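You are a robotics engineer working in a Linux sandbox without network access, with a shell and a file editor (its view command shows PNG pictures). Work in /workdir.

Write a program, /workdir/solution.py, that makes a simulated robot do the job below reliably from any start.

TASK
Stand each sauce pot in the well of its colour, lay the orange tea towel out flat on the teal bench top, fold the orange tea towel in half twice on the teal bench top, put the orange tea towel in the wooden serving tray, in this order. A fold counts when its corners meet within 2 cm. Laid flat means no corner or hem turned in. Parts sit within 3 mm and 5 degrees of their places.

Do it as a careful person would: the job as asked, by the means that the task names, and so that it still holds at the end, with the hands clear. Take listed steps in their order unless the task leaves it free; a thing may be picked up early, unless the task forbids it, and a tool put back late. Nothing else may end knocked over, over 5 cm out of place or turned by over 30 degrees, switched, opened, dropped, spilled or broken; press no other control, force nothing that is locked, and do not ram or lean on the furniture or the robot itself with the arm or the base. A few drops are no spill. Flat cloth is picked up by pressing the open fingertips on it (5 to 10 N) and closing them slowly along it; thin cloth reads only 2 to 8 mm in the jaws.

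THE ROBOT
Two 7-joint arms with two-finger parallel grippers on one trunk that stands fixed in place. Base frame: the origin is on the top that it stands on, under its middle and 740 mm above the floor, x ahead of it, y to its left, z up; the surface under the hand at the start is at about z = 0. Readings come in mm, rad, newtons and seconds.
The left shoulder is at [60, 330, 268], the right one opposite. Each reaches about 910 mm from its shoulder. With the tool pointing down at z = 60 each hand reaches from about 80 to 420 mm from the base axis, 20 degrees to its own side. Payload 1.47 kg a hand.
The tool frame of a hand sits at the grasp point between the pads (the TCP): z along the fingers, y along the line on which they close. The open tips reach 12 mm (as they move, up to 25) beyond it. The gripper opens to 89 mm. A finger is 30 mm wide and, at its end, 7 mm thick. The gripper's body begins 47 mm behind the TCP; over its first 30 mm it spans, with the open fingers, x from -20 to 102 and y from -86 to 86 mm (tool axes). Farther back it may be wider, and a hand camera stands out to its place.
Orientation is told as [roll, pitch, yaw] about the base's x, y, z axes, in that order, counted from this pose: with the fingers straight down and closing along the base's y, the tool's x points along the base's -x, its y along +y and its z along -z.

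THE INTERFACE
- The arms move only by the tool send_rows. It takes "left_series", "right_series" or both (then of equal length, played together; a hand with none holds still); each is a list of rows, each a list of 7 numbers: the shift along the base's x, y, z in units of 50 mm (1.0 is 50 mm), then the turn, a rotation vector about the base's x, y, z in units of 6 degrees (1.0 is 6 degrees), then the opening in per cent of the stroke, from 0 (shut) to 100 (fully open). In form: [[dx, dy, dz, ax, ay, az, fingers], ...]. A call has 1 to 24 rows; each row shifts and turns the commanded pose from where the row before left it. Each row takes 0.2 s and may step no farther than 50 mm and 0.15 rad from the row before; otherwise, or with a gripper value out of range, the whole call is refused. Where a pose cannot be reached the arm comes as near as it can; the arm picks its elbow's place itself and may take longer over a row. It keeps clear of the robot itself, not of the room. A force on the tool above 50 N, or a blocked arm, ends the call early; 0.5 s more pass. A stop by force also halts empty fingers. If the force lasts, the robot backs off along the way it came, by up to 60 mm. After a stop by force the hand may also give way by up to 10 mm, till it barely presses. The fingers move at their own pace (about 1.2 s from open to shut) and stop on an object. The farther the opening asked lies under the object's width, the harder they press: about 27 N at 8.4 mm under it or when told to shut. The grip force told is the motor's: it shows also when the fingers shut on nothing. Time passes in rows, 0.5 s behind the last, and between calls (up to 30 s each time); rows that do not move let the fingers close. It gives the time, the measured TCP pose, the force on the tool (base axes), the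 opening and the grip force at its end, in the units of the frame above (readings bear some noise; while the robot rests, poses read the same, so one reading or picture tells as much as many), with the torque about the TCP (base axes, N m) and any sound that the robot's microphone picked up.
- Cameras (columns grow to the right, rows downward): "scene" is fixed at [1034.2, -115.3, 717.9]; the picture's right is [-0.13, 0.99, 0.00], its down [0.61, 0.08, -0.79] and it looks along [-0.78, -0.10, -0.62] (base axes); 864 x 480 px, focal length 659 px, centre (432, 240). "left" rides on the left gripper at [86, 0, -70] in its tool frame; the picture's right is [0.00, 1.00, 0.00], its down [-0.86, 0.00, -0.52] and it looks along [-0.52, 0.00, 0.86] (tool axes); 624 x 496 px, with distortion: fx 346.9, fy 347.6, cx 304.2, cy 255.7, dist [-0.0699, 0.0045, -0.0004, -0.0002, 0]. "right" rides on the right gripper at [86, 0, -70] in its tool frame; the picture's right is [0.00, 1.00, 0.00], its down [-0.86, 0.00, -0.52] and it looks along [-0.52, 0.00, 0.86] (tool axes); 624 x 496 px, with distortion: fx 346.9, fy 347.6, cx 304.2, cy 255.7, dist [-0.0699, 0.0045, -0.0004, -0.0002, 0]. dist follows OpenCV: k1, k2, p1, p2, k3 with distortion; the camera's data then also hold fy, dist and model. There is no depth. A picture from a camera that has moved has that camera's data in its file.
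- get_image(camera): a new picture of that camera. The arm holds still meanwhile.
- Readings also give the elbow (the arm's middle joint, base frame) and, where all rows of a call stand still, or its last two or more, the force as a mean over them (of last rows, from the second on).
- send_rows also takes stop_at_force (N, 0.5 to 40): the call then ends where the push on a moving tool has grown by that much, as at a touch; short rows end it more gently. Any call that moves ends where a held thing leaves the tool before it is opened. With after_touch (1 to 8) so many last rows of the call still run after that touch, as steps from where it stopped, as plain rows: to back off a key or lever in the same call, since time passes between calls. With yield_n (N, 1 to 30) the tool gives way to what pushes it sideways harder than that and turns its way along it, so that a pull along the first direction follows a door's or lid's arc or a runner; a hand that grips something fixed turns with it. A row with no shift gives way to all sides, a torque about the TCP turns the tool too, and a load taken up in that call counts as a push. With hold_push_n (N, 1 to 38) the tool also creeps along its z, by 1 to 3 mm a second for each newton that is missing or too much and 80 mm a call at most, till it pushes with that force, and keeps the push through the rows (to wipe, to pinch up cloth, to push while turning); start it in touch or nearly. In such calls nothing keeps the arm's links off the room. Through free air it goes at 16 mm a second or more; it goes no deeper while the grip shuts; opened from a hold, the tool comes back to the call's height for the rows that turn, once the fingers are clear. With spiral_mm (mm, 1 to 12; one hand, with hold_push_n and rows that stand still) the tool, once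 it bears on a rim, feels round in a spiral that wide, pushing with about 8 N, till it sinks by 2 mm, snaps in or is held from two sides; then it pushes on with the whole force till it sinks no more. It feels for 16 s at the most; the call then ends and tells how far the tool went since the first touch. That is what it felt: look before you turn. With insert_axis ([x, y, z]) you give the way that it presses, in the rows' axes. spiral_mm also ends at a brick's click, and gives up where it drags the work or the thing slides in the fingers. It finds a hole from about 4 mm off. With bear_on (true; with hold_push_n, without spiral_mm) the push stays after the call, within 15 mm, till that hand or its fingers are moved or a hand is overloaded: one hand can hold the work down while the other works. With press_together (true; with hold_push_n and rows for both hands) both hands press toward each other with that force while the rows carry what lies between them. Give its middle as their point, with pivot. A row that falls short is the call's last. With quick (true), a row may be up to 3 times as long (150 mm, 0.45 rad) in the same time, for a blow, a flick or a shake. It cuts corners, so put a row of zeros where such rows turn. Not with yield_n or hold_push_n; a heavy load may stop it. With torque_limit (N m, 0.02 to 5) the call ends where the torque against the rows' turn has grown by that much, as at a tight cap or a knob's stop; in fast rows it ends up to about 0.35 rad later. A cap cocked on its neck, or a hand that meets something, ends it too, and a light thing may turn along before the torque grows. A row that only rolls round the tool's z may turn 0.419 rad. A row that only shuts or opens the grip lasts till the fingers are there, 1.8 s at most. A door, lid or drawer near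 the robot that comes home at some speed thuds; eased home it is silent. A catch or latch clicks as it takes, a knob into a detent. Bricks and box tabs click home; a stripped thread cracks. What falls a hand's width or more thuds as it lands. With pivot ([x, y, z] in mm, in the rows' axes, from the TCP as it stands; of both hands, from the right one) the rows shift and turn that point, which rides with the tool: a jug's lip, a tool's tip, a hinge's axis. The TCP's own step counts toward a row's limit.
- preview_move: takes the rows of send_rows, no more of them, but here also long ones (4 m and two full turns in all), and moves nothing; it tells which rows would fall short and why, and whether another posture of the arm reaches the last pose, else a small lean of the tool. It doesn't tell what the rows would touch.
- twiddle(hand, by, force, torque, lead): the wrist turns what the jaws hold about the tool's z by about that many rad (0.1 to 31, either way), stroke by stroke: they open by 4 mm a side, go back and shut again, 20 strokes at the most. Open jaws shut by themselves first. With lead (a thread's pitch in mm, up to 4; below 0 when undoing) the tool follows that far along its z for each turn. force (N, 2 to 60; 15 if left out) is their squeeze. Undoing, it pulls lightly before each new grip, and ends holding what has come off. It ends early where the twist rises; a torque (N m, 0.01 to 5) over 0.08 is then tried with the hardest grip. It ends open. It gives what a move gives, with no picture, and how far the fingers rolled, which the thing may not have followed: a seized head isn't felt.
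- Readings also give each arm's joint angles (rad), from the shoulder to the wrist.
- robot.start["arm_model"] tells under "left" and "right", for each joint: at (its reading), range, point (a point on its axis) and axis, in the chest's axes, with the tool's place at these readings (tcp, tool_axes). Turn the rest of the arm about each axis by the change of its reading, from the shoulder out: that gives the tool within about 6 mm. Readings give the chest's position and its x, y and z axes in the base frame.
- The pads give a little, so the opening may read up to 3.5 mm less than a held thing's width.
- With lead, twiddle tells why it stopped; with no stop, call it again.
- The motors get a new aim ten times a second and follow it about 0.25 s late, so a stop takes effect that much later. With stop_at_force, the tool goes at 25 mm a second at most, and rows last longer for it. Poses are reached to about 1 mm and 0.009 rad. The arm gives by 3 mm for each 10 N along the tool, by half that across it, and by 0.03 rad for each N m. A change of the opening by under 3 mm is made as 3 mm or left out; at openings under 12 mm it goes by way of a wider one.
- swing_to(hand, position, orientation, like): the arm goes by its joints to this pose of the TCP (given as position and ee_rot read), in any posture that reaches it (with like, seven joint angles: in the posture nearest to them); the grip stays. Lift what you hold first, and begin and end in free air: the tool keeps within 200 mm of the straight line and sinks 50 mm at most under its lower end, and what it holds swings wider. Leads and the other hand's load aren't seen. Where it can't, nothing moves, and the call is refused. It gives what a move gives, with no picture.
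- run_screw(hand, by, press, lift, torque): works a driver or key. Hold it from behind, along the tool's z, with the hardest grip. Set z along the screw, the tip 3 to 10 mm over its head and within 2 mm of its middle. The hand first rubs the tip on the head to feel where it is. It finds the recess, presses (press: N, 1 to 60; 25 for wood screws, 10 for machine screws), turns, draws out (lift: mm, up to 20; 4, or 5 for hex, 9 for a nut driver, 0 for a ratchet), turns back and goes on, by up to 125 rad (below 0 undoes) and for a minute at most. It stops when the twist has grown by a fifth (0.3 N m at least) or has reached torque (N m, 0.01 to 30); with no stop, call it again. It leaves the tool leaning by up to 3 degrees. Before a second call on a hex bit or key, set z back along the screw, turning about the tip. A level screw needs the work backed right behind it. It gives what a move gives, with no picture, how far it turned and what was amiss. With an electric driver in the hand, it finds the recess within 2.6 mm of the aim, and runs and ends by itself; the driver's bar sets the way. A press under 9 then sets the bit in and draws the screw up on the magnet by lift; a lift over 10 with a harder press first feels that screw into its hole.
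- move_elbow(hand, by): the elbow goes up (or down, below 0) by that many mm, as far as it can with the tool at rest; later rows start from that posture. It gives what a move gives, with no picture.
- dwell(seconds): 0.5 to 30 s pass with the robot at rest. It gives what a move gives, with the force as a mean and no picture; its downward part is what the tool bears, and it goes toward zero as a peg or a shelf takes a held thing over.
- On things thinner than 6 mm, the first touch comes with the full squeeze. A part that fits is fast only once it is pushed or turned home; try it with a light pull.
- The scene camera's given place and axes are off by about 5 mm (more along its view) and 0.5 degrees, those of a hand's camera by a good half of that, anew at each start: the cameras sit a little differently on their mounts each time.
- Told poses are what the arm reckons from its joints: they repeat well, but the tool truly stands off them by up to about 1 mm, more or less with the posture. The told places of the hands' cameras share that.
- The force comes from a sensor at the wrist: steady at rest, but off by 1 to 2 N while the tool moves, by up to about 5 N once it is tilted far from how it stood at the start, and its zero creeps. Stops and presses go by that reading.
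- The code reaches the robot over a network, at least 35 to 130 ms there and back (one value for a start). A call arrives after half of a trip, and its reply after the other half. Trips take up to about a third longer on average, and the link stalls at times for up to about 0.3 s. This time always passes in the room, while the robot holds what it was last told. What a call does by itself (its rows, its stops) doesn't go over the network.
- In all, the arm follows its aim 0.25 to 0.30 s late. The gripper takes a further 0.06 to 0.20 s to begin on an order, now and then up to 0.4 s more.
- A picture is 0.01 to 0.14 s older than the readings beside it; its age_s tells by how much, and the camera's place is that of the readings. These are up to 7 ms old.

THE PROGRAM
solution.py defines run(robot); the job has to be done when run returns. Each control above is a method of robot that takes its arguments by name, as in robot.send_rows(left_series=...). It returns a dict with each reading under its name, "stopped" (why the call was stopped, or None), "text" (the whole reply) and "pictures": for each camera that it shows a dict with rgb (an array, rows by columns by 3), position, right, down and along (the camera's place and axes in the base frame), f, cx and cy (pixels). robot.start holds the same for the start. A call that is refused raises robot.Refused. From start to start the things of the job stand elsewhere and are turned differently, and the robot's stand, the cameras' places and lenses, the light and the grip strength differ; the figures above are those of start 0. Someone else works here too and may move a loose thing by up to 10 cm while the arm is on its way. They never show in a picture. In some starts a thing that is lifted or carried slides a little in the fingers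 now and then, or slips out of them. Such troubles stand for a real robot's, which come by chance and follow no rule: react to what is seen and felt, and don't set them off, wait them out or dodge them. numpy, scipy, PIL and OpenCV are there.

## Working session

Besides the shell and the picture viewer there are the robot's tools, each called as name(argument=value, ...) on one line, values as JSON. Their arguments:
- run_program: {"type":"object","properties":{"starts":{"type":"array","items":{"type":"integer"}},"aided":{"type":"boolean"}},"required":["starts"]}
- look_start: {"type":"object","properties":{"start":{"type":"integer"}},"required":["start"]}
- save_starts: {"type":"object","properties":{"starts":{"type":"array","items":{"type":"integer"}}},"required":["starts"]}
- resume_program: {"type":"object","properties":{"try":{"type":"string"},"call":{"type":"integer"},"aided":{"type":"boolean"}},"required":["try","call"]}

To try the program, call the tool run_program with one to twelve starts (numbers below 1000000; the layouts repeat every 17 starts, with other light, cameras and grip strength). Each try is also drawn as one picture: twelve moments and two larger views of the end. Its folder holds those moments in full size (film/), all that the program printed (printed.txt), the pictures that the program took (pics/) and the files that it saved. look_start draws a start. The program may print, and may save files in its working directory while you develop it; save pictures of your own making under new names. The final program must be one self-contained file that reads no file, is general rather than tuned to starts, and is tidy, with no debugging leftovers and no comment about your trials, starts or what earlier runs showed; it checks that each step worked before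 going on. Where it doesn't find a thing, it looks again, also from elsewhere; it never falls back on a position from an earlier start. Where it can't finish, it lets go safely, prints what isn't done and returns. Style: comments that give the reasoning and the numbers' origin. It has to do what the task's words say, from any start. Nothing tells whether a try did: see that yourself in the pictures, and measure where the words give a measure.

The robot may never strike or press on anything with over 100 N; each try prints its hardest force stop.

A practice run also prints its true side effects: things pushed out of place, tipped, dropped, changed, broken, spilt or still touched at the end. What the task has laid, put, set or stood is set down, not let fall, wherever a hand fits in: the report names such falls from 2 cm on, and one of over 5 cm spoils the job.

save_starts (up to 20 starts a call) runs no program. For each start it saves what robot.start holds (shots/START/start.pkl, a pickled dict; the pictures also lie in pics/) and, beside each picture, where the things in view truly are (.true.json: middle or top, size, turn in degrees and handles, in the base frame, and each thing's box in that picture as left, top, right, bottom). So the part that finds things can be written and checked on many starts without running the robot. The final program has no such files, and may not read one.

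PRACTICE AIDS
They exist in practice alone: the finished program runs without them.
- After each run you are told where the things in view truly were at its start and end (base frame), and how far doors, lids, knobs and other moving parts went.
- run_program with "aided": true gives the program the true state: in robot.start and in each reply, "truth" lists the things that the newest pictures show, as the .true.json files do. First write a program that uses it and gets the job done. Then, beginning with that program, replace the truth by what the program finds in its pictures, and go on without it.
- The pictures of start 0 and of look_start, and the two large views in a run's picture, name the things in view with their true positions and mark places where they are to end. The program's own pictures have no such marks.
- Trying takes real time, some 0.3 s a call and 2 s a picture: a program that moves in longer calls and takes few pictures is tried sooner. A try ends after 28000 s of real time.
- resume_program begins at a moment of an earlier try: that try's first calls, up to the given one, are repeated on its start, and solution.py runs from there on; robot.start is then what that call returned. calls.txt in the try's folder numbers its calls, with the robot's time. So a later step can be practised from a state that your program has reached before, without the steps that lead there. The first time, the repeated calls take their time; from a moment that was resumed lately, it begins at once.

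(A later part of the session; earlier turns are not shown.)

View /workdir/v/a.png

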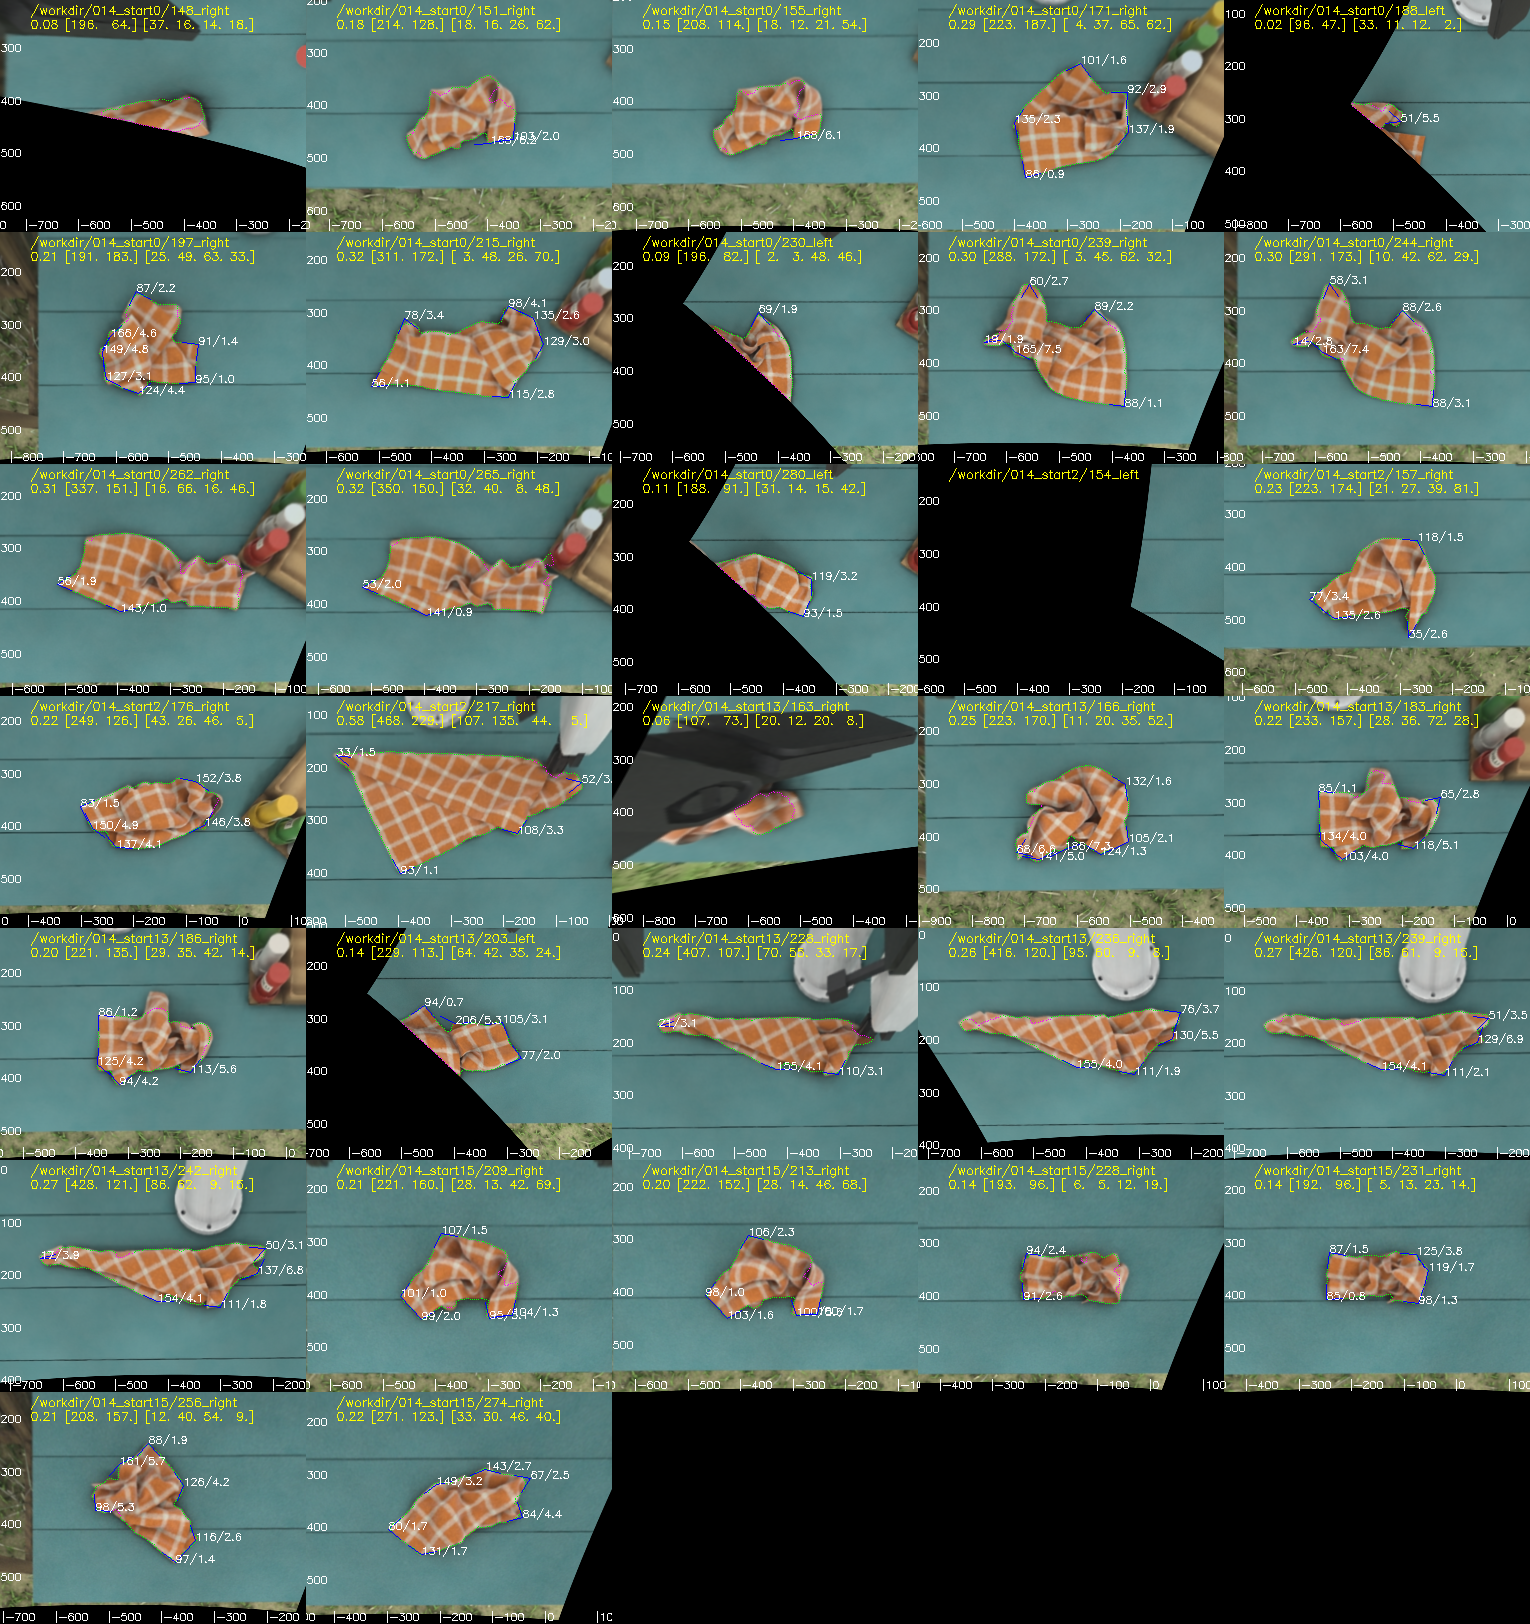

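```bash
cd /workdir; ls; ls dev; wc -l dev/*.py; cat dev/b.sh; cat dev/p0_core.py
```

```text
dev
pics
runs
shots
solution.py
start0
v
b.sh
base0.py
c1.py
c2.py
c3.py
c4.py
c5.py
dbg.py
e1.py
e2.py
e3.py
e4.py
e5.py
k1.py
lay.py
mock.py
mont.py
o1.py
p0_core.py
p1_see.py
p1t_see.py
p2_room.py
p3_pots.py
p4_towel.py
pv.py
t1.py
t2.py
t3.py
t4.py
t5.py
t6.py
tl.py
tl.sh
top.py
    44 dev/base0.py
    35 dev/c1.py
    42 dev/c2.py
    27 dev/c3.py
    17 dev/c4.py
    11 dev/c5.py
    56 dev/dbg.py
    38 dev/e1.py
    30 dev/e2.py
     6 dev/e3.py
     2 dev/e4.py
     5 dev/e5.py
    30 dev/k1.py
    23 dev/lay.py
    98 dev/mock.py
    15 dev/mont.py
    26 dev/o1.py
   289 dev/p0_core.py
   208 dev/p1_see.py
   106 dev/p1t_see.py
   173 dev/p2_room.py
   378 dev/p3_pots.py
   486 dev/p4_towel.py
    16 dev/pv.py
    48 dev/t1.py
    46 dev/t2.py
    19 dev/t3.py
    37 dev/t4.py
    34 dev/t5.py
    15 dev/t6.py
    48 dev/tl.py
    21 dev/top.py
  2429 total
cd /workdir; cat dev/p0_core.py dev/p1_see.py dev/p1t_see.py dev/p2_room.py dev/p3_pots.py dev/p4_towel.py dev/dbg.py "$@" > solution.py; python3 -c "import ast;ast.parse(open(\"solution.py\").read())"; date
import contextlib
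import itertools
from collections import namedtuple
from functools import cached_property

import cv2
import numpy as np
from scipy import ndimage, optimize, signal
from scipy.spatial.transform import Rotation

HANDS = ("left", "right")
UP = np.array([0.0, 0.0, 1.0])
TOOL_DOWN = np.diag([-1.0, 1.0, -1.0])   # tool axes at roll = pitch = yaw = 0
TEAL = np.array([0.345, 0.51, 0.51])     # the bench's colour in a neutral picture
STROKE = 89.0                            # mm between the fully open fingers


class GiveUp(Exception):
    """A step cannot be finished; the message says what is not done."""


# ----------------------------------------------------------------- geometry

def unit(v):
    return np.asarray(v, float) / max(np.linalg.norm(v), 1e-9)


def dist(a, b):
    return float(np.linalg.norm(np.subtract(a, b)))


def heading(v):
    return float(np.degrees(np.arctan2(v[1], v[0])))


def direction(degrees):
    return np.stack([np.cos(np.radians(degrees)), np.sin(np.radians(degrees))], axis=-1)


def left_of(v):
    return np.stack([-v[..., 1], v[..., 0]], axis=-1)


def wrap(degrees):
    return (degrees + 180.0) % 360.0 - 180.0


def at(xy, z):
    """Points from their x, y (any further coordinate is dropped) and a height."""
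    xy = np.asarray(xy, float)[..., :2]
    return np.concatenate([xy, np.broadcast_to(z, xy.shape[:-1])[..., None]], axis=-1)


def climb(score, start, span):
    """The best point of `score` within `span` of `start`, by ever finer grids."""
    square = np.array(list(itertools.product(range(-6, 7), repeat=2)), float)
    for step in (span / 6, span / 24, span / 96):
        places = start + step * square
        scores = score(places)
        start = places[scores.argmax()]
    return start, float(scores.max())


class Pose:
    """A tool pose: the TCP, the yaw and the lean, in degrees. The camera sits on the
    side opposite to direction(yaw) and looks that way. The lean tells how far the
    fingers point away from straight down: toward direction(yaw), and to its left."""

    def __init__(self, p, yaw, lean=(0.0, 0.0)):
        self.p, self.yaw, self.lean = np.array(p, float), float(yaw), np.array(lean, float)

    @classmethod
    def leaning(cls, p, yaw, level):
        """The same, with the lean given as a vector in the base's x and y."""
        return cls(p, yaw, (np.dot(level, direction(yaw)), np.dot(level, direction(yaw + 90))))

    @classmethod
    def of(cls, p, axes):
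        level = np.degrees(np.arccos(np.clip(-axes[2, 2], -1, 1))) * unit(axes[:2, 2])
        upright = (cls(p, 0.0, level).axes @ TOOL_DOWN).T @ axes
        return cls.leaning(p, heading(-upright[:2, 0]), level)

    @property
    def axes(self):
        tilt = Rotation.from_rotvec([self.lean[1], -self.lean[0], 0.0], degrees=True)
        return (Rotation.from_euler("z", self.yaw, degrees=True) * tilt).as_matrix() @ TOOL_DOWN

    def moved(self, shift):
        return Pose(self.p + shift, self.yaw, self.lean)

    def to(self, p):
        return Pose(p, self.yaw, self.lean)

    def toward(self, other, s):
        return Pose(self.p + s * (other.p - self.p), self.yaw + s * (other.yaw - self.yaw),
                    self.lean + s * (other.lean - self.lean))


class View:
    """One picture with its camera model."""

    def __init__(self, picture, mount=np.zeros(6)):
        self.picture = picture
        self.rgb = np.ascontiguousarray(picture["rgb"])
        told = np.array([picture[k] for k in ("right", "down", "along")], float).T
        # `mount` is how far the camera truly sits off its told place, in its own axes.
        self.origin = np.array(picture["position"], float) + told @ mount[:3]
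        self.axes = told @ Rotation.from_rotvec(mount[3:], degrees=True).as_matrix()
        self.K = np.array([[picture["f"], 0, picture["cx"]],
                           [0, picture.get("fy", picture["f"]), picture["cy"]], [0, 0, 1.0]])
        self.lens = np.array(picture.get("dist", np.zeros(5)), float)

    def project(self, points):
        """Pixels of base-frame points; far outside the picture for those not in front."""
        points = np.asarray(points, float)
        c = (points.reshape(-1, 3) - self.origin) @ self.axes
        x, y = (c[:, :2] / np.maximum(c[:, 2:], 1e-3)).T
        r2 = np.minimum(x * x + y * y, 3.0)   # the lens polynomial holds only in the picture
        k1, k2, p1, p2, k3 = self.lens[:5]
        radial = 1 + r2 * (k1 + r2 * (k2 + r2 * k3))
        u = x * radial + 2 * p1 * x * y + p2 * (r2 + 2 * x * x)
        v = y * radial + 2 * p2 * x * y + p1 * (r2 + 2 * y * y)
        pixels = np.c_[u, v] * self.K[[0, 1], [0, 1]] + self.K[:2, 2]
        pixels[c[:, 2] < 1] = -1e4
        return np.clip(pixels, -1e4, 1e4).reshape(points.shape[:-1] + (2,))

    def rays(self, pixels):
        flat = cv2.undistortPoints(np.asarray(pixels, float).reshape(-1, 1, 2), self.K, self.lens)
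        rays = np.c_[flat.reshape(-1, 2), np.ones(len(flat))] @ self.axes.T
        return rays / np.linalg.norm(rays, axis=1, keepdims=True)

    def on_level(self, pixels, z):
        """x, y where the pixels' rays meet the level plane at height z."""
        rays = self.rays(pixels)
        reach = (z - self.origin[2]) / np.minimum(rays[:, 2:], -1e-3)
        return (self.origin + rays * reach)[:, :2].reshape(np.shape(pixels))

    def sample(self, image, points):
        """The image's values at base-frame points; 0 outside the picture."""
        pixels = self.project(points).astype(np.float32)
        count = pixels.size // 2
        block = np.resize(pixels, (count // 1024 + 1, 1024, 2))   # remap limits a side's length
        values = cv2.remap(np.asarray(image, np.float32), block, None, cv2.INTER_LINEAR)
        return values.reshape(block.size // 2, -1)[:count].reshape(pixels.shape[:-1] + image.shape[2:])

    @cached_property
    def colour(self):
        """The picture, smoothed and scaled so that the bench has its usual teal:
        that takes out each camera's brightness and colour cast."""
        rgb = cv2.GaussianBlur(self.rgb.astype(np.float32) / 255.0, (0, 0), 0.7)
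        h, s, v = cv2.split(cv2.cvtColor(rgb, cv2.COLOR_RGB2HSV))
        bench = (h > 140) & (h < 220) & (s > 0.15) & (v > 0.25)
        if bench.mean() < 0.02:
            return rgb
        return rgb * (TEAL / np.median(rgb[bench], axis=0)).astype(np.float32)

    @cached_property
    def mask(self):
        """Pixels by material. Each limit lies between the hues of the balanced
        materials: chilli 5, towel 24, wood 33, mango 44, mint 109, bench 180."""
        h, s, v = cv2.split(cv2.cvtColor(self.colour, cv2.COLOR_RGB2HSV))
        return {"teal": (h > 150) & (h < 210) & (s > 0.14) & (v > 0.16),
                "red": ((h < 13) | (h > 345)) & (s > 0.42) & (v > 0.2),
                "yellow": (h > 38) & (h < 66) & (s > 0.46) & (v > 0.3),
                "green": (h > 90) & (h < 135) & (s > 0.28) & (v > 0.18),
                "white": (s < 0.13) & (v > 0.48),
                "wood": (h > 27) & (h < 38) & (s > 0.33) & (s < 0.56) & (v > 0.2),
                "orange": (h > 13) & (h < 29) & (s > 0.5) & (v > 0.2),
                "cloth": (h > 10) & (h < 70) & (s > 0.1) & (v > 0.42) | (h > 10) & (h < 40) & (s > 0.33) & (v > 0.15),
                "dark": (s < 0.2) & (v < 0.36)}


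# ------------------------------------------------------------------- motion

class Arms:
    """Both arms: keeps the latest readings and turns way points into rows."""

    def __init__(self, robot):
        self.robot, self.now = robot, robot.start
        model = robot.start["arm_model"]
        chest = np.array(robot.start["chest position"], float)
        self.shoulder = {h: chest + model[h]["point"][0] for h in HANDS}
        # The two arms count their joints about the upright in opposite senses.
        self.sense = {h: np.sign(model[h]["axis"][0][2]) for h in HANDS}
        self.gap = {h: float(robot.start[h + "_opening"]) for h in HANDS}
        self.mount = {camera: np.zeros(6) for camera in HANDS + ("scene",)}

    def note(self, reply):
        self.now = {**self.now, **reply}
        return reply

    def bearing(self, hand, p):
        return heading(np.subtract(p[:2], self.shoulder[hand][:2]))

    def twist(self, hand, pose):
        """The wrist's turn from the middle of its range, where the camera is on the
        side away from the shoulder. The joint ends at 175 degrees either way."""
        return wrap(pose.yaw - self.bearing(hand, pose.p) - 180.0)

    def pose(self, hand):
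        """The measured pose, its yaw counted on through the wrist joint's turn."""
        axes = Rotation.from_euler("xyz", self.now[hand + "_ee_rot"]).as_matrix() @ TOOL_DOWN
        pose = Pose.of(self.now[hand + "_position"], axes)
        joint = -self.sense[hand] * np.degrees(self.now[hand + "_joint angles"][6])
        near = self.bearing(hand, pose.p) + 180.0 + joint
        pose.yaw = near + wrap(pose.yaw - near)
        return pose

    def opening(self, hand):
        return float(self.now[hand + "_opening"])

    def force(self, hand):
        return np.array(self.now[hand + "_contact_force"], float)

    def rows(self, paths, step, row_turn=0.14):
        """Rows through the way points, the hands keeping in time with each other; the
        interface allows 50 mm and 0.15 rad a row. Every yaw is reached the way round
        that does not cross the wrist's stop."""
        paths = {h: [p] if isinstance(p, Pose) else list(p) for h, p in paths.items()}
        here = {h: self.pose(h) for h in paths}
        series = {h: [] for h in paths}
        for k in range(max(map(len, paths.values()))):
            there, count = {}, 1
            for h, path in paths.items():
                goal = path[min(k, len(path) - 1)]
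                yaw = self.bearing(h, goal.p) + 180.0 + self.twist(h, goal)
                there[h] = Pose(goal.p, yaw, goal.lean)
                turn = np.radians(np.hypot(yaw - here[h].yaw, dist(goal.lean, here[h].lean)))
                count = max(count, int(np.ceil(dist(goal.p, here[h].p) / step)),
                            int(np.ceil(turn / row_turn)))
            for h in paths:
                way = [here[h].toward(there[h], s) for s in np.linspace(0, 1, count + 1)]
                for a, b in zip(way, way[1:]):
                    turn = Rotation.from_matrix(b.axes @ a.axes.T).as_rotvec(degrees=True)
                    series[h].append([*((b.p - a.p) / 50.0), *(turn / 6.0), self.percent(h)])
            here = there
        return {h: np.array(rows).tolist() for h, rows in series.items()}

    def percent(self, hand):
        return float(np.clip(100.0 * self.gap[hand] / STROKE, 0.0, 100.0))

    def send(self, series, **options):
        """Plays rows, 24 to a call; returns why they were stopped, or None."""
        for k in range(0, max(map(len, series.values())), 24):
            part = {h + "_series": rows[k:k + 24] for h, rows in series.items()}
            stopped = self.note(self.robot.send_rows(**part, **options))["stopped"]
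            if stopped:
                return stopped
        return None

    def move(self, paths, step=48.0, **options):
        return self.send(self.rows(paths, step), **options)

    def reaches(self, paths):
        """Asks the robot whether it could follow these way points from where it is."""
        series = self.rows(paths, step=400.0, row_turn=1.5)
        try:
            reply = self.robot.preview_move(**{h + "_series": r for h, r in series.items()})
        except self.robot.Refused:
            return False
        return "short" not in reply["text"]

    def off(self, hand, goal):
        """How far the hand is from a pose, in mm; a degree counts as a millimetre."""
        here = self.pose(hand)
        turn = Rotation.from_matrix(goal.axes @ here.axes.T).magnitude()
        return dist(here.p, goal.p) + float(np.degrees(turn))

    def settle(self, hand, goal):
        """A move ends up to 1 mm off its aim; a short step takes most of that out."""
        for _ in range(2):
            if self.off(hand, goal) > 0.6:
                self.move({hand: goal})

    def grip(self, gaps):
        self.gap.update(gaps)
        return self.send({h: [[0.0] * 6 + [self.percent(h)]] for h in gaps})

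    def look(self, camera):
        reply = self.note(self.robot.get_image(camera=camera))
        return View(reply["pictures"][camera], self.mount[camera])

    def swing(self, hand, pose):
        """Goes by the joints to a plain posture: elbow up, wrist near its middle."""
        turn = self.sense[hand] * np.radians([self.bearing(hand, pose.p), -self.twist(hand, pose)])
        like = [turn[0], -0.2, 0.0, 1.9, 0.0, 1.4, turn[1]]
        angles = Rotation.from_matrix(pose.axes @ TOOL_DOWN.T).as_euler("xyz")
        self.note(self.robot.swing_to(hand=hand, position=pose.p.tolist(),
                                      orientation=angles.tolist(), like=[float(a) for a in like]))
```

```bash
cd /workdir; cat dev/p2_room.py; cat /tmp/k2.py
```

```text
# ------------------------------------------------- keeping clear of the room

ELBOW_LIMIT = -85.0


def tip_length(gap):
    """How far the fingertips reach beyond the TCP. The fingers swing on 55 mm links:
    12 mm when open and at most 25, as the interface says."""
    return np.sqrt(55.0 ** 2 - (35.5 - (STROKE - gap) / 2) ** 2) - 30.0


def hand_points(gap):
    """Points on the outside of the hand, in its tool frame."""
    tip, half = tip_length(gap), gap / 2
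    blocks = [((-15, 0, 15), (half, half + 8), (tip, tip - 20)),       # pads
              ((-15, 15), (half + 20,), (tip - 42,)),                  # finger roots
              ((-20, 20), (half + 42,), (-47, -77)),                   # knuckles
              ((70, 86, 102), (0, 20), (-47, -90)),                    # camera
              ((-38, 38), (0, 55), (-80, -150)),                       # body
              ((-70,), (20,), (-85, -130)),                            # box on its back
              ((-45, 45), (25,), (-200, -260)), ((0,), (50,), (-200, -260))]   # wrist
    points = np.array([p for block in blocks for p in itertools.product(*block)], float)
    return np.r_[points, points * [1, -1, 1]]


class Room(Arms):
    """The arms together with what is known of the bench and the things on it."""

    def __init__(self, robot):
        super().__init__(robot)
        self.bench, self.tray, self.heap = None, None, []
        self.pots = {}   # colour: (place, height of its foot)

    def posts(self, without=()):
        """Upright cylinders to keep off, as rows of x, y, radius, bottom, top."""
        posts = [(0, 0, 52, 0, 60), (20, 0, 40, 55, 112), (-70, 0, 40, 55, 112),
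                 (-15, 0, 28, 0, 900)]                        # the mast between the arms
        for x, y, _ in self.shoulder.values():
            posts += [(x, y, 64, 0, 14), (x, y, 48, 0, 200), (x, y, 78, 190, 330)]
        posts += [(*place, POT_RADIUS, 0, foot + POT_HEIGHT)
                  for colour, (place, foot) in self.pots.items() if colour not in without]
        return np.array(posts + ([] if "towel" in without else self.heap), float)

    def room_at(self, points, without=()):
        """The least distance from the points to the posts and the tray."""
        posts, z = self.posts(without), points[:, 2:]
        aside = np.linalg.norm(points[:, None, :2] - posts[:, :2], axis=2) - posts[:, 2]
        room = np.max([aside, z - posts[:, 4], posts[:, 3] - z], axis=0).min()
        if self.tray is not None:
            room = min(room, np.maximum(-depth_in(self.tray.footprint, points), z[:, 0] - WALL_Z).min())
        return float(room)

    def clearance(self, pose, gap, without=()):
        return self.room_at(pose.p + hand_points(gap) @ pose.axes.T, without)

    def wrist(self, hand, pose):
        """The wrist joint as seen from the shoulder. It lies 247 mm behind the TCP and
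        76 mm to the side, in the upright plane of the arm (arm_model)."""
        along = pose.axes[:, 2]
        flange = pose.p - 247.0 * along - self.shoulder[hand]
        return flange + 76.0 * unit(np.cross(np.cross(UP, flange), along))

    def stretch(self, hand, pose):
        return float(np.linalg.norm(self.wrist(hand, pose)))

    def elbow_x(self, hand, pose):
        """The x of the elbow when it stands over the line from shoulder to wrist; the
        upper arm is 298 mm long and the forearm 351 mm (arm_model)."""
        wrist = self.wrist(hand, pose)
        span, level = np.linalg.norm(wrist), np.linalg.norm(wrist[:2])
        opened = np.arccos(np.clip((298.0 ** 2 + span ** 2 - 351.0 ** 2) / (2 * 298.0 * span), -1, 1))
        return self.shoulder[hand][0] + 298.0 * np.cos(np.arctan2(wrist[2], level) + opened) * wrist[0] / level

    def in_reach(self, hand, pose):
        """The arm spans 100 to 645 mm. Folded up, it pushes its elbow back toward the fence."""
        return (125 < self.stretch(hand, pose) < 628 and abs(self.twist(hand, pose)) < 155
                and self.elbow_x(hand, pose) > ELBOW_LIMIT)

    def route(self, hand, start, goal, z=0.0, near=190.0):
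        """Way points on an arc round the hand's own shoulder, at the height z or more:
        a straight line might pass too near the arm's foot."""
        ends = [np.array([dist(p.p[:2], self.shoulder[hand][:2]), self.bearing(hand, p.p),
                          self.twist(hand, p), max(p.p[2], z), *p.lean]) for p in (start, goal)]
        legs = max(1 if near < 200 else 2, int(np.ceil(abs(ends[1][1] - ends[0][1]) / 28.0)))
        way = []
        for k in range(legs + 1):
            radius, bearing, twist, height, *lean = ends[0] + (ends[1] - ends[0]) * k / legs
            radius = max(radius, near) if 0 < k < legs else radius
            place = self.shoulder[hand][:2] + radius * direction(bearing)
            way.append(Pose(at(place, height), bearing + 180 + twist, lean))
        return way[0 if start.p[2] < z - 3 else 1:] + ([goal] if goal.p[2] < z else [])

    def along(self, hand, start, way):
        """Poses every 30 mm or 15 degrees along the way points."""
        poses = []
        for a, b in zip([start] + way, way):
            a, b = (Pose(p.p, self.bearing(hand, p.p) + 180 + self.twist(hand, p), p.lean) for p in (a, b))
            count = int(max(dist(a.p, b.p) / 30, abs(a.yaw - b.yaw) / 15)) + 2
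            poses += [a.toward(b, s) for s in np.linspace(0, 1, count)[1:]]
        return poses

    def clear_route(self, hand, start, goal, gap, load=None, without=()):
        """The lowest route on which the hand, and the tool-frame points of its `load`,
        keep 12 mm off everything, or as much as they have at its ends; else None."""
        points = hand_points(gap) if load is None else np.r_[hand_points(gap), load]

        def room(pose):
            return self.room_at(pose.p + points @ pose.axes.T, without)

        need = min(12.0, room(start) - 1, room(goal) - 1)
        back = min(ELBOW_LIMIT, self.elbow_x(hand, start), self.elbow_x(hand, goal)) - 8
        for z, near in itertools.product((0.0, 115.0, 150.0, 190.0, 260.0), (190.0, 280.0)):
            way = self.route(hand, start, goal, z, near)
            if all(room(p) > need and self.elbow_x(hand, p) > back for p in self.along(hand, start, way)):
                return way
        return None

    def raise_elbow(self, hand):
        """The elbow may drift sideways, where the checks here no longer hold for it."""
        level = unit(self.wrist(hand, self.pose(hand))[:2])
        aside = (self.now[hand + "_elbow"] - self.shoulder[hand])[:2] @ left_of(level)
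        if abs(aside) > 110:
            LOG("ELBOW aside", hand, aside, self.now[hand + "_elbow"])
            with contextlib.suppress(self.robot.Refused):
                self.note(self.robot.move_elbow(hand=hand, by=100.0))
            LOG("   now", self.now[hand + "_elbow"], self.now["text"][:100])

    def travel(self, hand, goal, step=48.0, load=None, without=()):
        """Takes the hand to the goal if there is a way; tells whether it got there."""
        if self.off(hand, goal) < 2:
            return True
        self.raise_elbow(hand)
        way = self.clear_route(hand, self.pose(hand), goal, self.gap[hand], load, without)
        if way is None or not self.reaches({hand: way}):
            return False
        return not self.move({hand: way}, step) and self.off(hand, goal) < 8

    def rest_pose(self, hand):
        """High up on the hand's own side, out of the other hand's way and view."""
        bearing = 48.0 * np.sign(self.shoulder[hand][1])
        return Pose(at(self.shoulder[hand][:2] + 400 * direction(bearing), 380), bearing + 180)

    def park(self, hand):
        goal = self.rest_pose(hand)
        if self.off(hand, goal) > 15 and not self.travel(hand, goal):
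            here = self.pose(hand)
            self.move({hand: here.moved(-80 * here.axes[:, 2])})
            self.swing(hand, goal)

    def viewpoint(self, hand, target, distance, twist, lean=0.0):
        """A pose whose camera has the target at that distance, 18 degrees off the
        fingers' direction: in the upper part of the picture, clear of the fingers."""
        pose = Pose(np.zeros(3), self.bearing(hand, target) + 180 + twist, (lean, 0))
        sight = np.array([86.0, 0, -70]) + distance * np.array([-0.31, 0, 0.95])
        return pose.to(target - pose.axes @ sight)

    def look_at(self, hand, target, distance, twists=(0, 50, -50, 100, -100), **route):
        """A picture of the target from the first viewpoint that the hand can take."""
        for lean, twist in itertools.product((0, 20, -20, -40), twists):
            pose = self.viewpoint(hand, target, distance, twist, lean)
            if (self.in_reach(hand, pose) and self.clearance(pose, self.gap[hand]) > 10
                    and self.travel(hand, pose, **route)):
                return self.look(hand)
        return None

    def nearer_hand(self, place):
        return min(HANDS, key=lambda h: dist(place[:2], self.shoulder[h][:2]))


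def other(hand):
    return HANDS[1 - HANDS.index(hand)]
import pickle, numpy as np
exec(open('/workdir/dev/p0_core.py').read())
s=pickle.load(open('/workdir/shots/13/start.pkl','rb')); m=s['arm_model']['right']; chest=np.array(s['chest position'])
P0=chest+np.array(m['point']); A0=np.array(m['axis']); q0=np.array(m['at']); T0=chest+m['tcp']; R0=np.array(m['tool_axes']).T
def fk(q):
    R,t=np.eye(3),np.zeros(3); P=[];A=[]
    for p,a,d in zip(P0,A0,q-q0):
        P.append(R@p+t); A.append(R@a); S=cv2.Rodrigues(a*d)[0]; t=t+R@(p-S@p); R=R@S
    return np.array(P),np.array(A),R@T0+t,R@R0
def step(q,p,Rg,W):
    for _ in range(2):
        P,A,t,R=fk(q); J=np.r_[np.cross(A,t-P).T/300,A.T]*W
        q=q+W*(J.T@np.linalg.solve(J@J.T+1e-4*np.eye(6),np.r_[(p-t)/300,cv2.Rodrigues(Rg@R.T)[0][:,0]]))
    return q
D=pickle.load(open('/workdir/runs/015_start13/k.pkl','rb'))
prev=None
for t,d in D:
    q1=np.array(d['right_joint angles']); p=np.array(d['right_position']); R=Rotation.from_euler('xyz',d['right_ee_rot']).as_matrix()@TOOL_DOWN; g=Pose.of(p,R)
    if t.startswith('swing'): q=q1; print('swing',np.round(fk(q)[2]-p),np.round(fk(q)[0][3]-d['right_elbow']))
    else:
        g.yaw=prev.yaw+wrap(g.yaw-prev.yaw)
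        for k in np.linspace(0,1,6)[1:]: w=prev.toward(g,k); q=step(q,w.p,w.axes,np.ones(7))
        print(t,np.degrees(q-q1).round()[[0,2]],np.round(fk(q)[0][3]-d['right_elbow'])[:2],end='; ')
    prev=g
```

```bash
cd /workdir; cat dev/p3_pots.py
```

```text
# --------------------------------------------------------------- the survey

SURE = 0.8   # pots score 0.85 or more, other patches 0.72 or less


class Survey(Room):
    """Finds the bench and the things on it, and how the hands' cameras are mounted."""

    def __init__(self, robot):
        super().__init__(robot)
        self.well_colours = None

    @property
    def wells(self):
        return dict(zip(self.well_colours, self.tray.wells))

    def stands(self, colour):
        return colour in self.pots and dist(self.pots[colour][0], self.wells[colour]) < 5

    def set_tray(self, tray):
        """The pots that stand in their wells go where the tray goes."""
        standing = [c for c in COLOURS if self.well_colours and self.stands(c)]
        self.tray = tray
        self.pots.update({c: (self.wells[c], FLOOR_Z) for c in standing})

    def overviews(self, back=False):
        """Pictures of the whole bench from 500 mm up, each hand sweeping its half;
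        with `back`, from other places, which show what lies behind the arms' feet."""
        stations = ([(400, 50, 175, 14), (400, 330, 180, 14), (410, 400, 180, -12), (330, 570, 195, 14)] if not back else
                    [(260, 70, 150, 0), (470, 200, 180, -10), (140, 640, 235, 0)])
        views = []
        self.gap = dict.fromkeys(HANDS, STROKE)
        for pair in zip(stations, stations[::-1]):
            goals = {h: Pose((x, side * y, 430), side * yaw, (lean, 0))
                     for h, side, (x, y, yaw, lean) in zip(HANDS, (1, -1), pair)}
            self.move({h: self.route(h, self.pose(h), goals[h]) for h in HANDS})
            views += [self.look(h) for h in HANDS]
        return views

    def survey(self):
        """Looks for everything afresh; where something is missing, from other places too."""
        if self.bench is None:
            # The arms may start with the wrist near its stop, so they first swing to a
            # plain posture, the one farther out first so that the other finds room.
            for hand in sorted(HANDS, key=lambda h: -self.pose(h).p[1] * self.shoulder[h][1]):
                self.swing(hand, Pose((400, self.shoulder[hand][1], 430), 180, (14, 0)))
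        else:
            for hand in sorted(HANDS, key=lambda h: self.pose(h).p[1] * self.shoulder[h][1]):
                self.park(hand)
        views, tray = [], None
        for back in (False, True):
            views += self.overviews(back)
            bench = find_bench(views) if self.bench is None else self.bench
            tray = None if bench is None else find_tray(views, bench)
            if tray is None:
                continue
            # This search is good to 8 mm; a closer measure within that still holds.
            if self.tray is None or np.abs(tray.footprint - self.tray.footprint).max() > 12:
                self.set_tray(tray)
            self.bench = bench
            self.heap = find_heap(views, bench, self.tray)
            self.note_pots(views)
            if self.heap and len(self.pots) == len(COLOURS):
                break
        LOG("survey", self.now["time"], self.bench, tray and (tray.middle, tray.yaw), self.heap, list(self.pots.items()))
        if tray is None:
            raise GiveUp("the tray was not found")

    def bench_places(self, step):
        places = Grid(self.bench.min(axis=0), self.bench.max(axis=0), step).xy.reshape(-1, 2)
        return places[depth_in(self.bench, places) > 0]

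    def note_pots(self, views):
        places = self.bench_places(4.0)
        in_tray = depth_in(self.tray.footprint, places) > 0
        for colour in COLOURS:
            if self.well_colours and self.stands(colour):
                continue
            self.pots.pop(colour, None)
            for region, foot in ((places[~in_tray], 0.0), (places[in_tray], FLOOR_Z)):
                found = [f for f in (find_pot(v, colour, region, foot) for v in views) if f[0] > SURE]
                if found and colour not in self.pots:
                    best = max(found, key=lambda f: f[0])[1]
                    self.pots[colour] = np.median([p for _, p in found if dist(p, best) < 20], axis=0), foot

    def sightings(self, hand, target, find):
        """What `find` makes of up to three close pictures, the hand turned three ways."""
        self.park(other(hand))
        self.gap[hand] = STROKE
        sides = [(-80, -55, -110), (0, 25, -25), (80, 55, 110)]
        if self.twist(hand, self.pose(hand)) > 0:
            sides.reverse()
        views = (self.look_at(hand, target, 235, twists) for twists in sides)
        found = [(view, find(view)) for view in views if view is not None]
        return [(view, places) for view, places in found if places is not None]

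    def calibrate_on_wells(self, hand):
        """Finds this hand's camera mount, and with it the wells to half a millimetre."""
        def rims(view):
            places, scores = find_rims(view, self.tray)
            return places if scores.min() > 0.05 else None

        seen = self.sightings(hand, at(self.tray.wells.mean(axis=0), RIM_Z), rims)
        if len(seen) < 2:
            return False
        mount, x, misfit = fit_mount(seen, RIM_Z, lambda x: Tray(x[:2], x[2]).wells,
                                     np.r_[self.tray.middle, self.tray.yaw])
        LOG("mount wells", hand, len(seen), mount, misfit)
        if misfit > 1.5:
            return False
        self.mount[hand], self.tray = mount, Tray(x[:2], x[2])
        votes = sum(rim_votes(*sighting) for sighting in seen)
        self.well_colours = [COLOURS[k] for k in optimize.linear_sum_assignment(-votes)[1]]
        return True

    def calibrate_on_pot(self, hand, colour):
        old, foot = self.pots[colour]

        def lid(view):
            score, place = find_pot(view, colour, Grid(old - 20, old + 20, 2.0).xy.reshape(-1, 2), foot)
            return place[None] if score > SURE else None

        seen = self.sightings(hand, at(old, foot + POT_HEIGHT), lid)
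        if len(seen) < 2:
            return False
        mount, place, misfit = fit_mount(seen, foot + POT_HEIGHT, lambda x: x[None], old)
        LOG("mount pot", hand, len(seen), mount, misfit)
        if misfit > 1.5:
            return False
        self.mount[hand], self.pots[colour] = mount, (place, foot)
        return True

    def calibrate(self):
        """The wells are the best marks; a hand that is too far from them uses a pot."""
        first = self.nearer_hand(self.tray.wells.mean(axis=0))
        for _ in range(3):
            if self.calibrate_on_wells(first):
                break
            self.survey()
        else:
            raise GiveUp("the wells were not found")
        hand = other(first)
        foot = self.shoulder[hand][:2]
        if dist(self.tray.wells.mean(axis=0), foot) > 620 or not self.calibrate_on_wells(hand):
            handy = sorted(self.pots, key=lambda c: abs(dist(self.pots[c][0], foot) - 380))
            any(self.calibrate_on_pot(hand, colour) for colour in handy[:2])


# ------------------------------------------------------------------ the pots

POT_GAP, RELEASE_GAP = 56.0, 45.0   # 10 mm a side to take a pot, 5 mm to let it go
GRASP_Z = 46.0                      # the pads' middle over the pot's foot: above the tray's wall


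def pot_pose(place, foot, yaw, lean):
    """The hand round a pot; the pads' middle lies 10 mm beyond the TCP. The hand leans
    only about the line on which it closes, so the pads stay upright."""
    pose = Pose(np.zeros(3), yaw, (lean, 0))
    return pose.to(at(place, foot + GRASP_Z) - 10 * pose.axes[:, 2])


def pot_points(lean):
    """The foot of a held pot, in the tool frame."""
    pose = pot_pose(np.zeros(2), 0.0, 0.0, lean)
    return (at(POT_RADIUS * direction(np.arange(0.0, 360.0, 45.0)), 0.0) - pose.p) @ pose.axes


class PotJob(Survey):
    """Stands the pots in their wells."""

    def __init__(self, robot):
        super().__init__(robot)
        self.failed = set()   # (colour, hand, lean) with which the arm did not get through

    def holds(self, hand, colour, place, foot, lean, gap):
        """The best ways, with their costs, to have the hand round the pot at this place."""
        options = []
        for twist in np.arange(-150.0, 151.0, 10.0):
            pose = pot_pose(place, foot, self.bearing(hand, place) + 180 + twist, lean)
            above = self.approach(pose)
            if self.in_reach(hand, pose) and self.in_reach(hand, above):
                room = min(self.clearance(p, gap, (colour, "towel")) for p in (pose, pose.toward(above, 0.5), above))
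                if room > 3:
                    options.append((abs(twist) / 60 + 25 / min(room, 25), pose))
        return sorted(options, key=lambda o: o[0])[:8:3]

    @staticmethod
    def approach(pose):
        return pose.moved(-75 * pose.axes[:, 2])

    def plan(self, colour, place, foot):
        """Finds a hand and its poses to take the pot from where it stands to the place."""
        plans = []
        for hand, lean in itertools.product(HANDS, (0, 15, -15, 30, -30, 42, -42)):
            takes = self.holds(hand, colour, *self.pots[colour], lean, POT_GAP)
            sets = self.holds(hand, colour, place, foot, lean, RELEASE_GAP) if takes else []
            cost = abs(lean) / 8 + 10 * ((colour, hand, lean) in self.failed)
            plans += [(cost + a + b + max(self.stretch(hand, p) for p in (take, put)) / 300, hand, take, put)
                      for a, take in takes for b, put in sets]
        tried = dict.fromkeys(HANDS, 0)
        for _, hand, take, put in sorted(plans, key=lambda p: p[0]):
            if tried[hand] == 8:
                continue
            up, over = take.moved(25 * UP), put.moved(30 * UP)
            way = self.clear_route(hand, self.pose(hand), self.approach(take), POT_GAP)
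            carry = way and self.clear_route(hand, up, over, 35, pot_points(take.lean[0]), (colour,))
            if carry:
                tried[hand] += 1
                self.park(other(hand))
                if self.reaches({hand: way + [take, up] + carry + [put, self.approach(put)]}):
                    return hand, take, put
        return None

    def relay_plan(self, colour):
        """Where no one grip serves both ends, the pot first goes to a free spot from which
        the hand nearer the well can take it with any lean."""
        start, well = self.pots[colour][0], self.wells[colour]
        foot = self.shoulder[self.nearer_hand(well)][:2]
        spots = [p for p in self.bench_places(30.0)
                 if 270 < dist(p, foot) < 540 and dist(p, start) > 60 and p[0] > 170
                 and depth_in(self.bench, p) > 70 and self.room_at(at(p, 10)[None], (colour,)) > 55]
        for spot in sorted(spots, key=lambda p: dist(p, start) + 0.5 * dist(p, well))[:40:8]:
            plan = self.plan(colour, spot, 0.0)
            if plan:
                return plan
        raise GiveUp("no way was found to reach the %s pot" % colour)

    def has_pot(self, hand):
        return 29 < self.opening(hand) < 38

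    def take_pot(self, colour, hand, take):
        """Looks once more from just above, since the pot may have been moved, and grips it.
        Returns the pose in which it was gripped, or None."""
        self.gap[hand] = POT_GAP
        if not self.travel(hand, self.approach(take)):
            self.failed.add((colour, hand, take.lean[0]))
            self.park(hand)
            return None
        old, foot = self.pots.pop(colour)
        score, place = find_pot(self.look(hand), colour, Grid(old - 130, old + 130, 2.0).xy.reshape(-1, 2), foot)
        LOG("take", colour, hand, score, place, old, TRUE(self, colour))
        if score < SURE - 0.15:
            return None
        if dist(place, old) > 15:
            if score > SURE:
                self.pots[colour] = place, foot
            return None
        take = pot_pose(place, foot, take.yaw, take.lean[0])
        if not self.move({hand: [take.moved(-45 * take.axes[:, 2]), take]}, 25.0):
            self.settle(hand, take)
            self.grip({hand: 0.0})
            if self.has_pot(hand):
                self.move({hand: take.moved(25 * UP)}, 25.0)
                return take
        self.failed.add((colour, hand, take.lean[0]))
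        self.let_go(hand, POT_GAP)
        return None

    def let_go(self, hand, gap=RELEASE_GAP):
        self.grip({hand: gap})
        self.move({hand: self.approach(self.pose(hand))}, 30.0)

    def carry(self, hand, goal):
        return self.travel(hand, goal, 35.0, pot_points(goal.lean[0])) and self.has_pot(hand)

    def lower(self, hand, goal):
        """Lowers the held pot till it bears; tells how far above the goal the hand is then.
        Brushing a well's wall stays under 10 N."""
        self.move({hand: goal.moved(-1.5 * UP)}, 5.0, stop_at_force=10.0)
        LOG("lowered", self.pose(hand).p - goal.p, self.force(hand), bool(self.now["stopped"]))
        return self.pose(hand).p[2] - goal.p[2]

    def set_down(self, colour, hand, put):
        """Stands the held pot on the bench or on the tray's floor, and lets it go."""
        if self.carry(hand, put.moved(20 * UP)):
            self.lower(hand, put)
            pads = put.p + 10 * put.axes[:, 2]
            self.pots[colour] = pads[:2], round(pads[2] - GRASP_Z)
        elif self.has_pot(hand):
            return False
        self.let_go(hand)
        return True

    def sight_well(self, colour, hand, put):
        """Holds the pot so that the camera sees the well just past it, 12 degrees off the
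        fingers' direction. Returns the well's place and how far the pot has slid, or None."""
        well = self.wells[colour]
        for depth, aside in itertools.product((190.0, 225.0, 260.0), (0.21, 0.1)):
            hover = put.to(at(well, RIM_Z) - put.axes @ (86 - aside * depth, 0, depth - 70))
            if hover.p[2] > 138 and self.in_reach(hand, hover) and self.carry(hand, hover):
                break
            if not self.has_pot(hand):
                return None
        else:
            LOG("no hover")
            return (well, 0.0) if self.carry(hand, put.moved(70 * UP)) else None
        view, pose = self.look(hand), self.pose(hand)
        rim, score = climb(lambda p: rim_score(view, p), well, 9.0)
        pads = pose.p + 10 * pose.axes[:, 2]
        drop = pot_drop(view, pads[:2], pads[2] - GRASP_Z)
        LOG("rim", colour, rim - well, score, rim_votes(view, rim[None])[0], "drop", drop, pads - (0, 0, 16), TRUE(self, colour))
        if score < 0.05 or COLOURS[rim_votes(view, rim[None]).argmax()] != colour:
            return None
        self.set_tray(Tray(self.tray.middle + rim - well, self.tray.yaw))
        return rim, drop

    def insert(self, colour, hand, put):
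        """Takes the held pot into its well; tells whether it stands there."""
        for _ in range(3):
            sighted = self.sight_well(colour, hand, put)
            if sighted is None:
                return False
            well, drop = sighted
            goal = pot_pose(well, FLOOR_Z, put.yaw, put.lean[0])
            over = goal.moved((24 + drop) * UP)
            if self.move({hand: [goal.moved((70 + drop) * UP), over]}, 25.0):
                return False
            self.settle(hand, over)
            # The well is 18 mm deep, so a pot that bears within 8 mm of the floor is in it.
            high = self.lower(hand, goal) - drop
            if high > 8 and self.has_pot(hand):
                self.send({hand: [[0.0] * 7] * 4}, hold_push_n=8.0, spiral_mm=5.0, insert_axis=[0, 0, -1])
                high = self.pose(hand).p[2] - goal.p[2] - drop
                LOG("spiral", high, self.now["text"][:200])
            if high <= 8 and self.has_pot(hand):
                self.let_go(hand)
                self.pots[colour] = well, FLOOR_Z
                return True
            self.move({hand: self.pose(hand).moved(70 * UP)}, 25.0)
        return False

    def move_pot(self, colour):
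        """One step toward the well: into it, or else to a spot from where that is possible."""
        plan = self.plan(colour, self.wells[colour], FLOOR_Z)
        hand, take, put = plan or self.relay_plan(colour)
        LOG("plan" if plan else "relay", colour, hand, take.p, take.yaw, take.lean[0], put.p, put.yaw, self.now["time"])
        origin = self.take_pot(colour, hand, take)
        if origin is None or (self.insert if plan else self.set_down)(colour, hand, put):
            return
        # The way was blocked, the tray has moved or the pot has slipped out.
        self.failed.add((colour, hand, take.lean[0]))
        if not self.has_pot(hand):
            self.let_go(hand)
        elif not self.set_down(colour, hand, origin):
            raise GiveUp("the arm is held up with the %s pot" % colour)
        self.survey()

    def check_pots(self):
        """Looks at the wells and forgets every pot that is not seen in its own."""
        hand = self.nearer_hand(self.tray.wells.mean(axis=0))
        self.park(other(hand))
        self.gap[hand] = STROKE
        view = self.look_at(hand, at(self.tray.wells.mean(axis=0), FLOOR_Z + POT_HEIGHT), 260)
        for colour, well in self.wells.items() if view else ():
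            score, place = find_pot(view, colour, Grid(well - 12, well + 12, 1.5).xy.reshape(-1, 2), FLOOR_Z)
            LOG("check", colour, score, place is not None and place - well)
            if score < 0.5 or dist(place, well) > 7:
                del self.pots[colour]
        return all(map(self.stands, COLOURS))

    def stand_pots(self):
        self.calibrate()
        for _ in range(24):   # eight moves at the most if all goes well
            todo = [c for c in COLOURS if not self.stands(c)]
            if not todo and self.check_pots():
                return
            if len(self.pots) < len(COLOURS):
                self.survey()
            todo = [c for c in self.pots if not self.stands(c)]
            if todo:
                # A well near an arm's foot needs a leaning hand, so it is filled
                # while its neighbours are empty.
                self.move_pot(min(todo, key=lambda c: min(dist(self.wells[c], s[:2]) for s in self.shoulder.values())))
            elif len(self.pots) < len(COLOURS):
                break
        raise GiveUp("not in their wells: " + ", ".join(c for c in COLOURS if not self.stands(c)))
```

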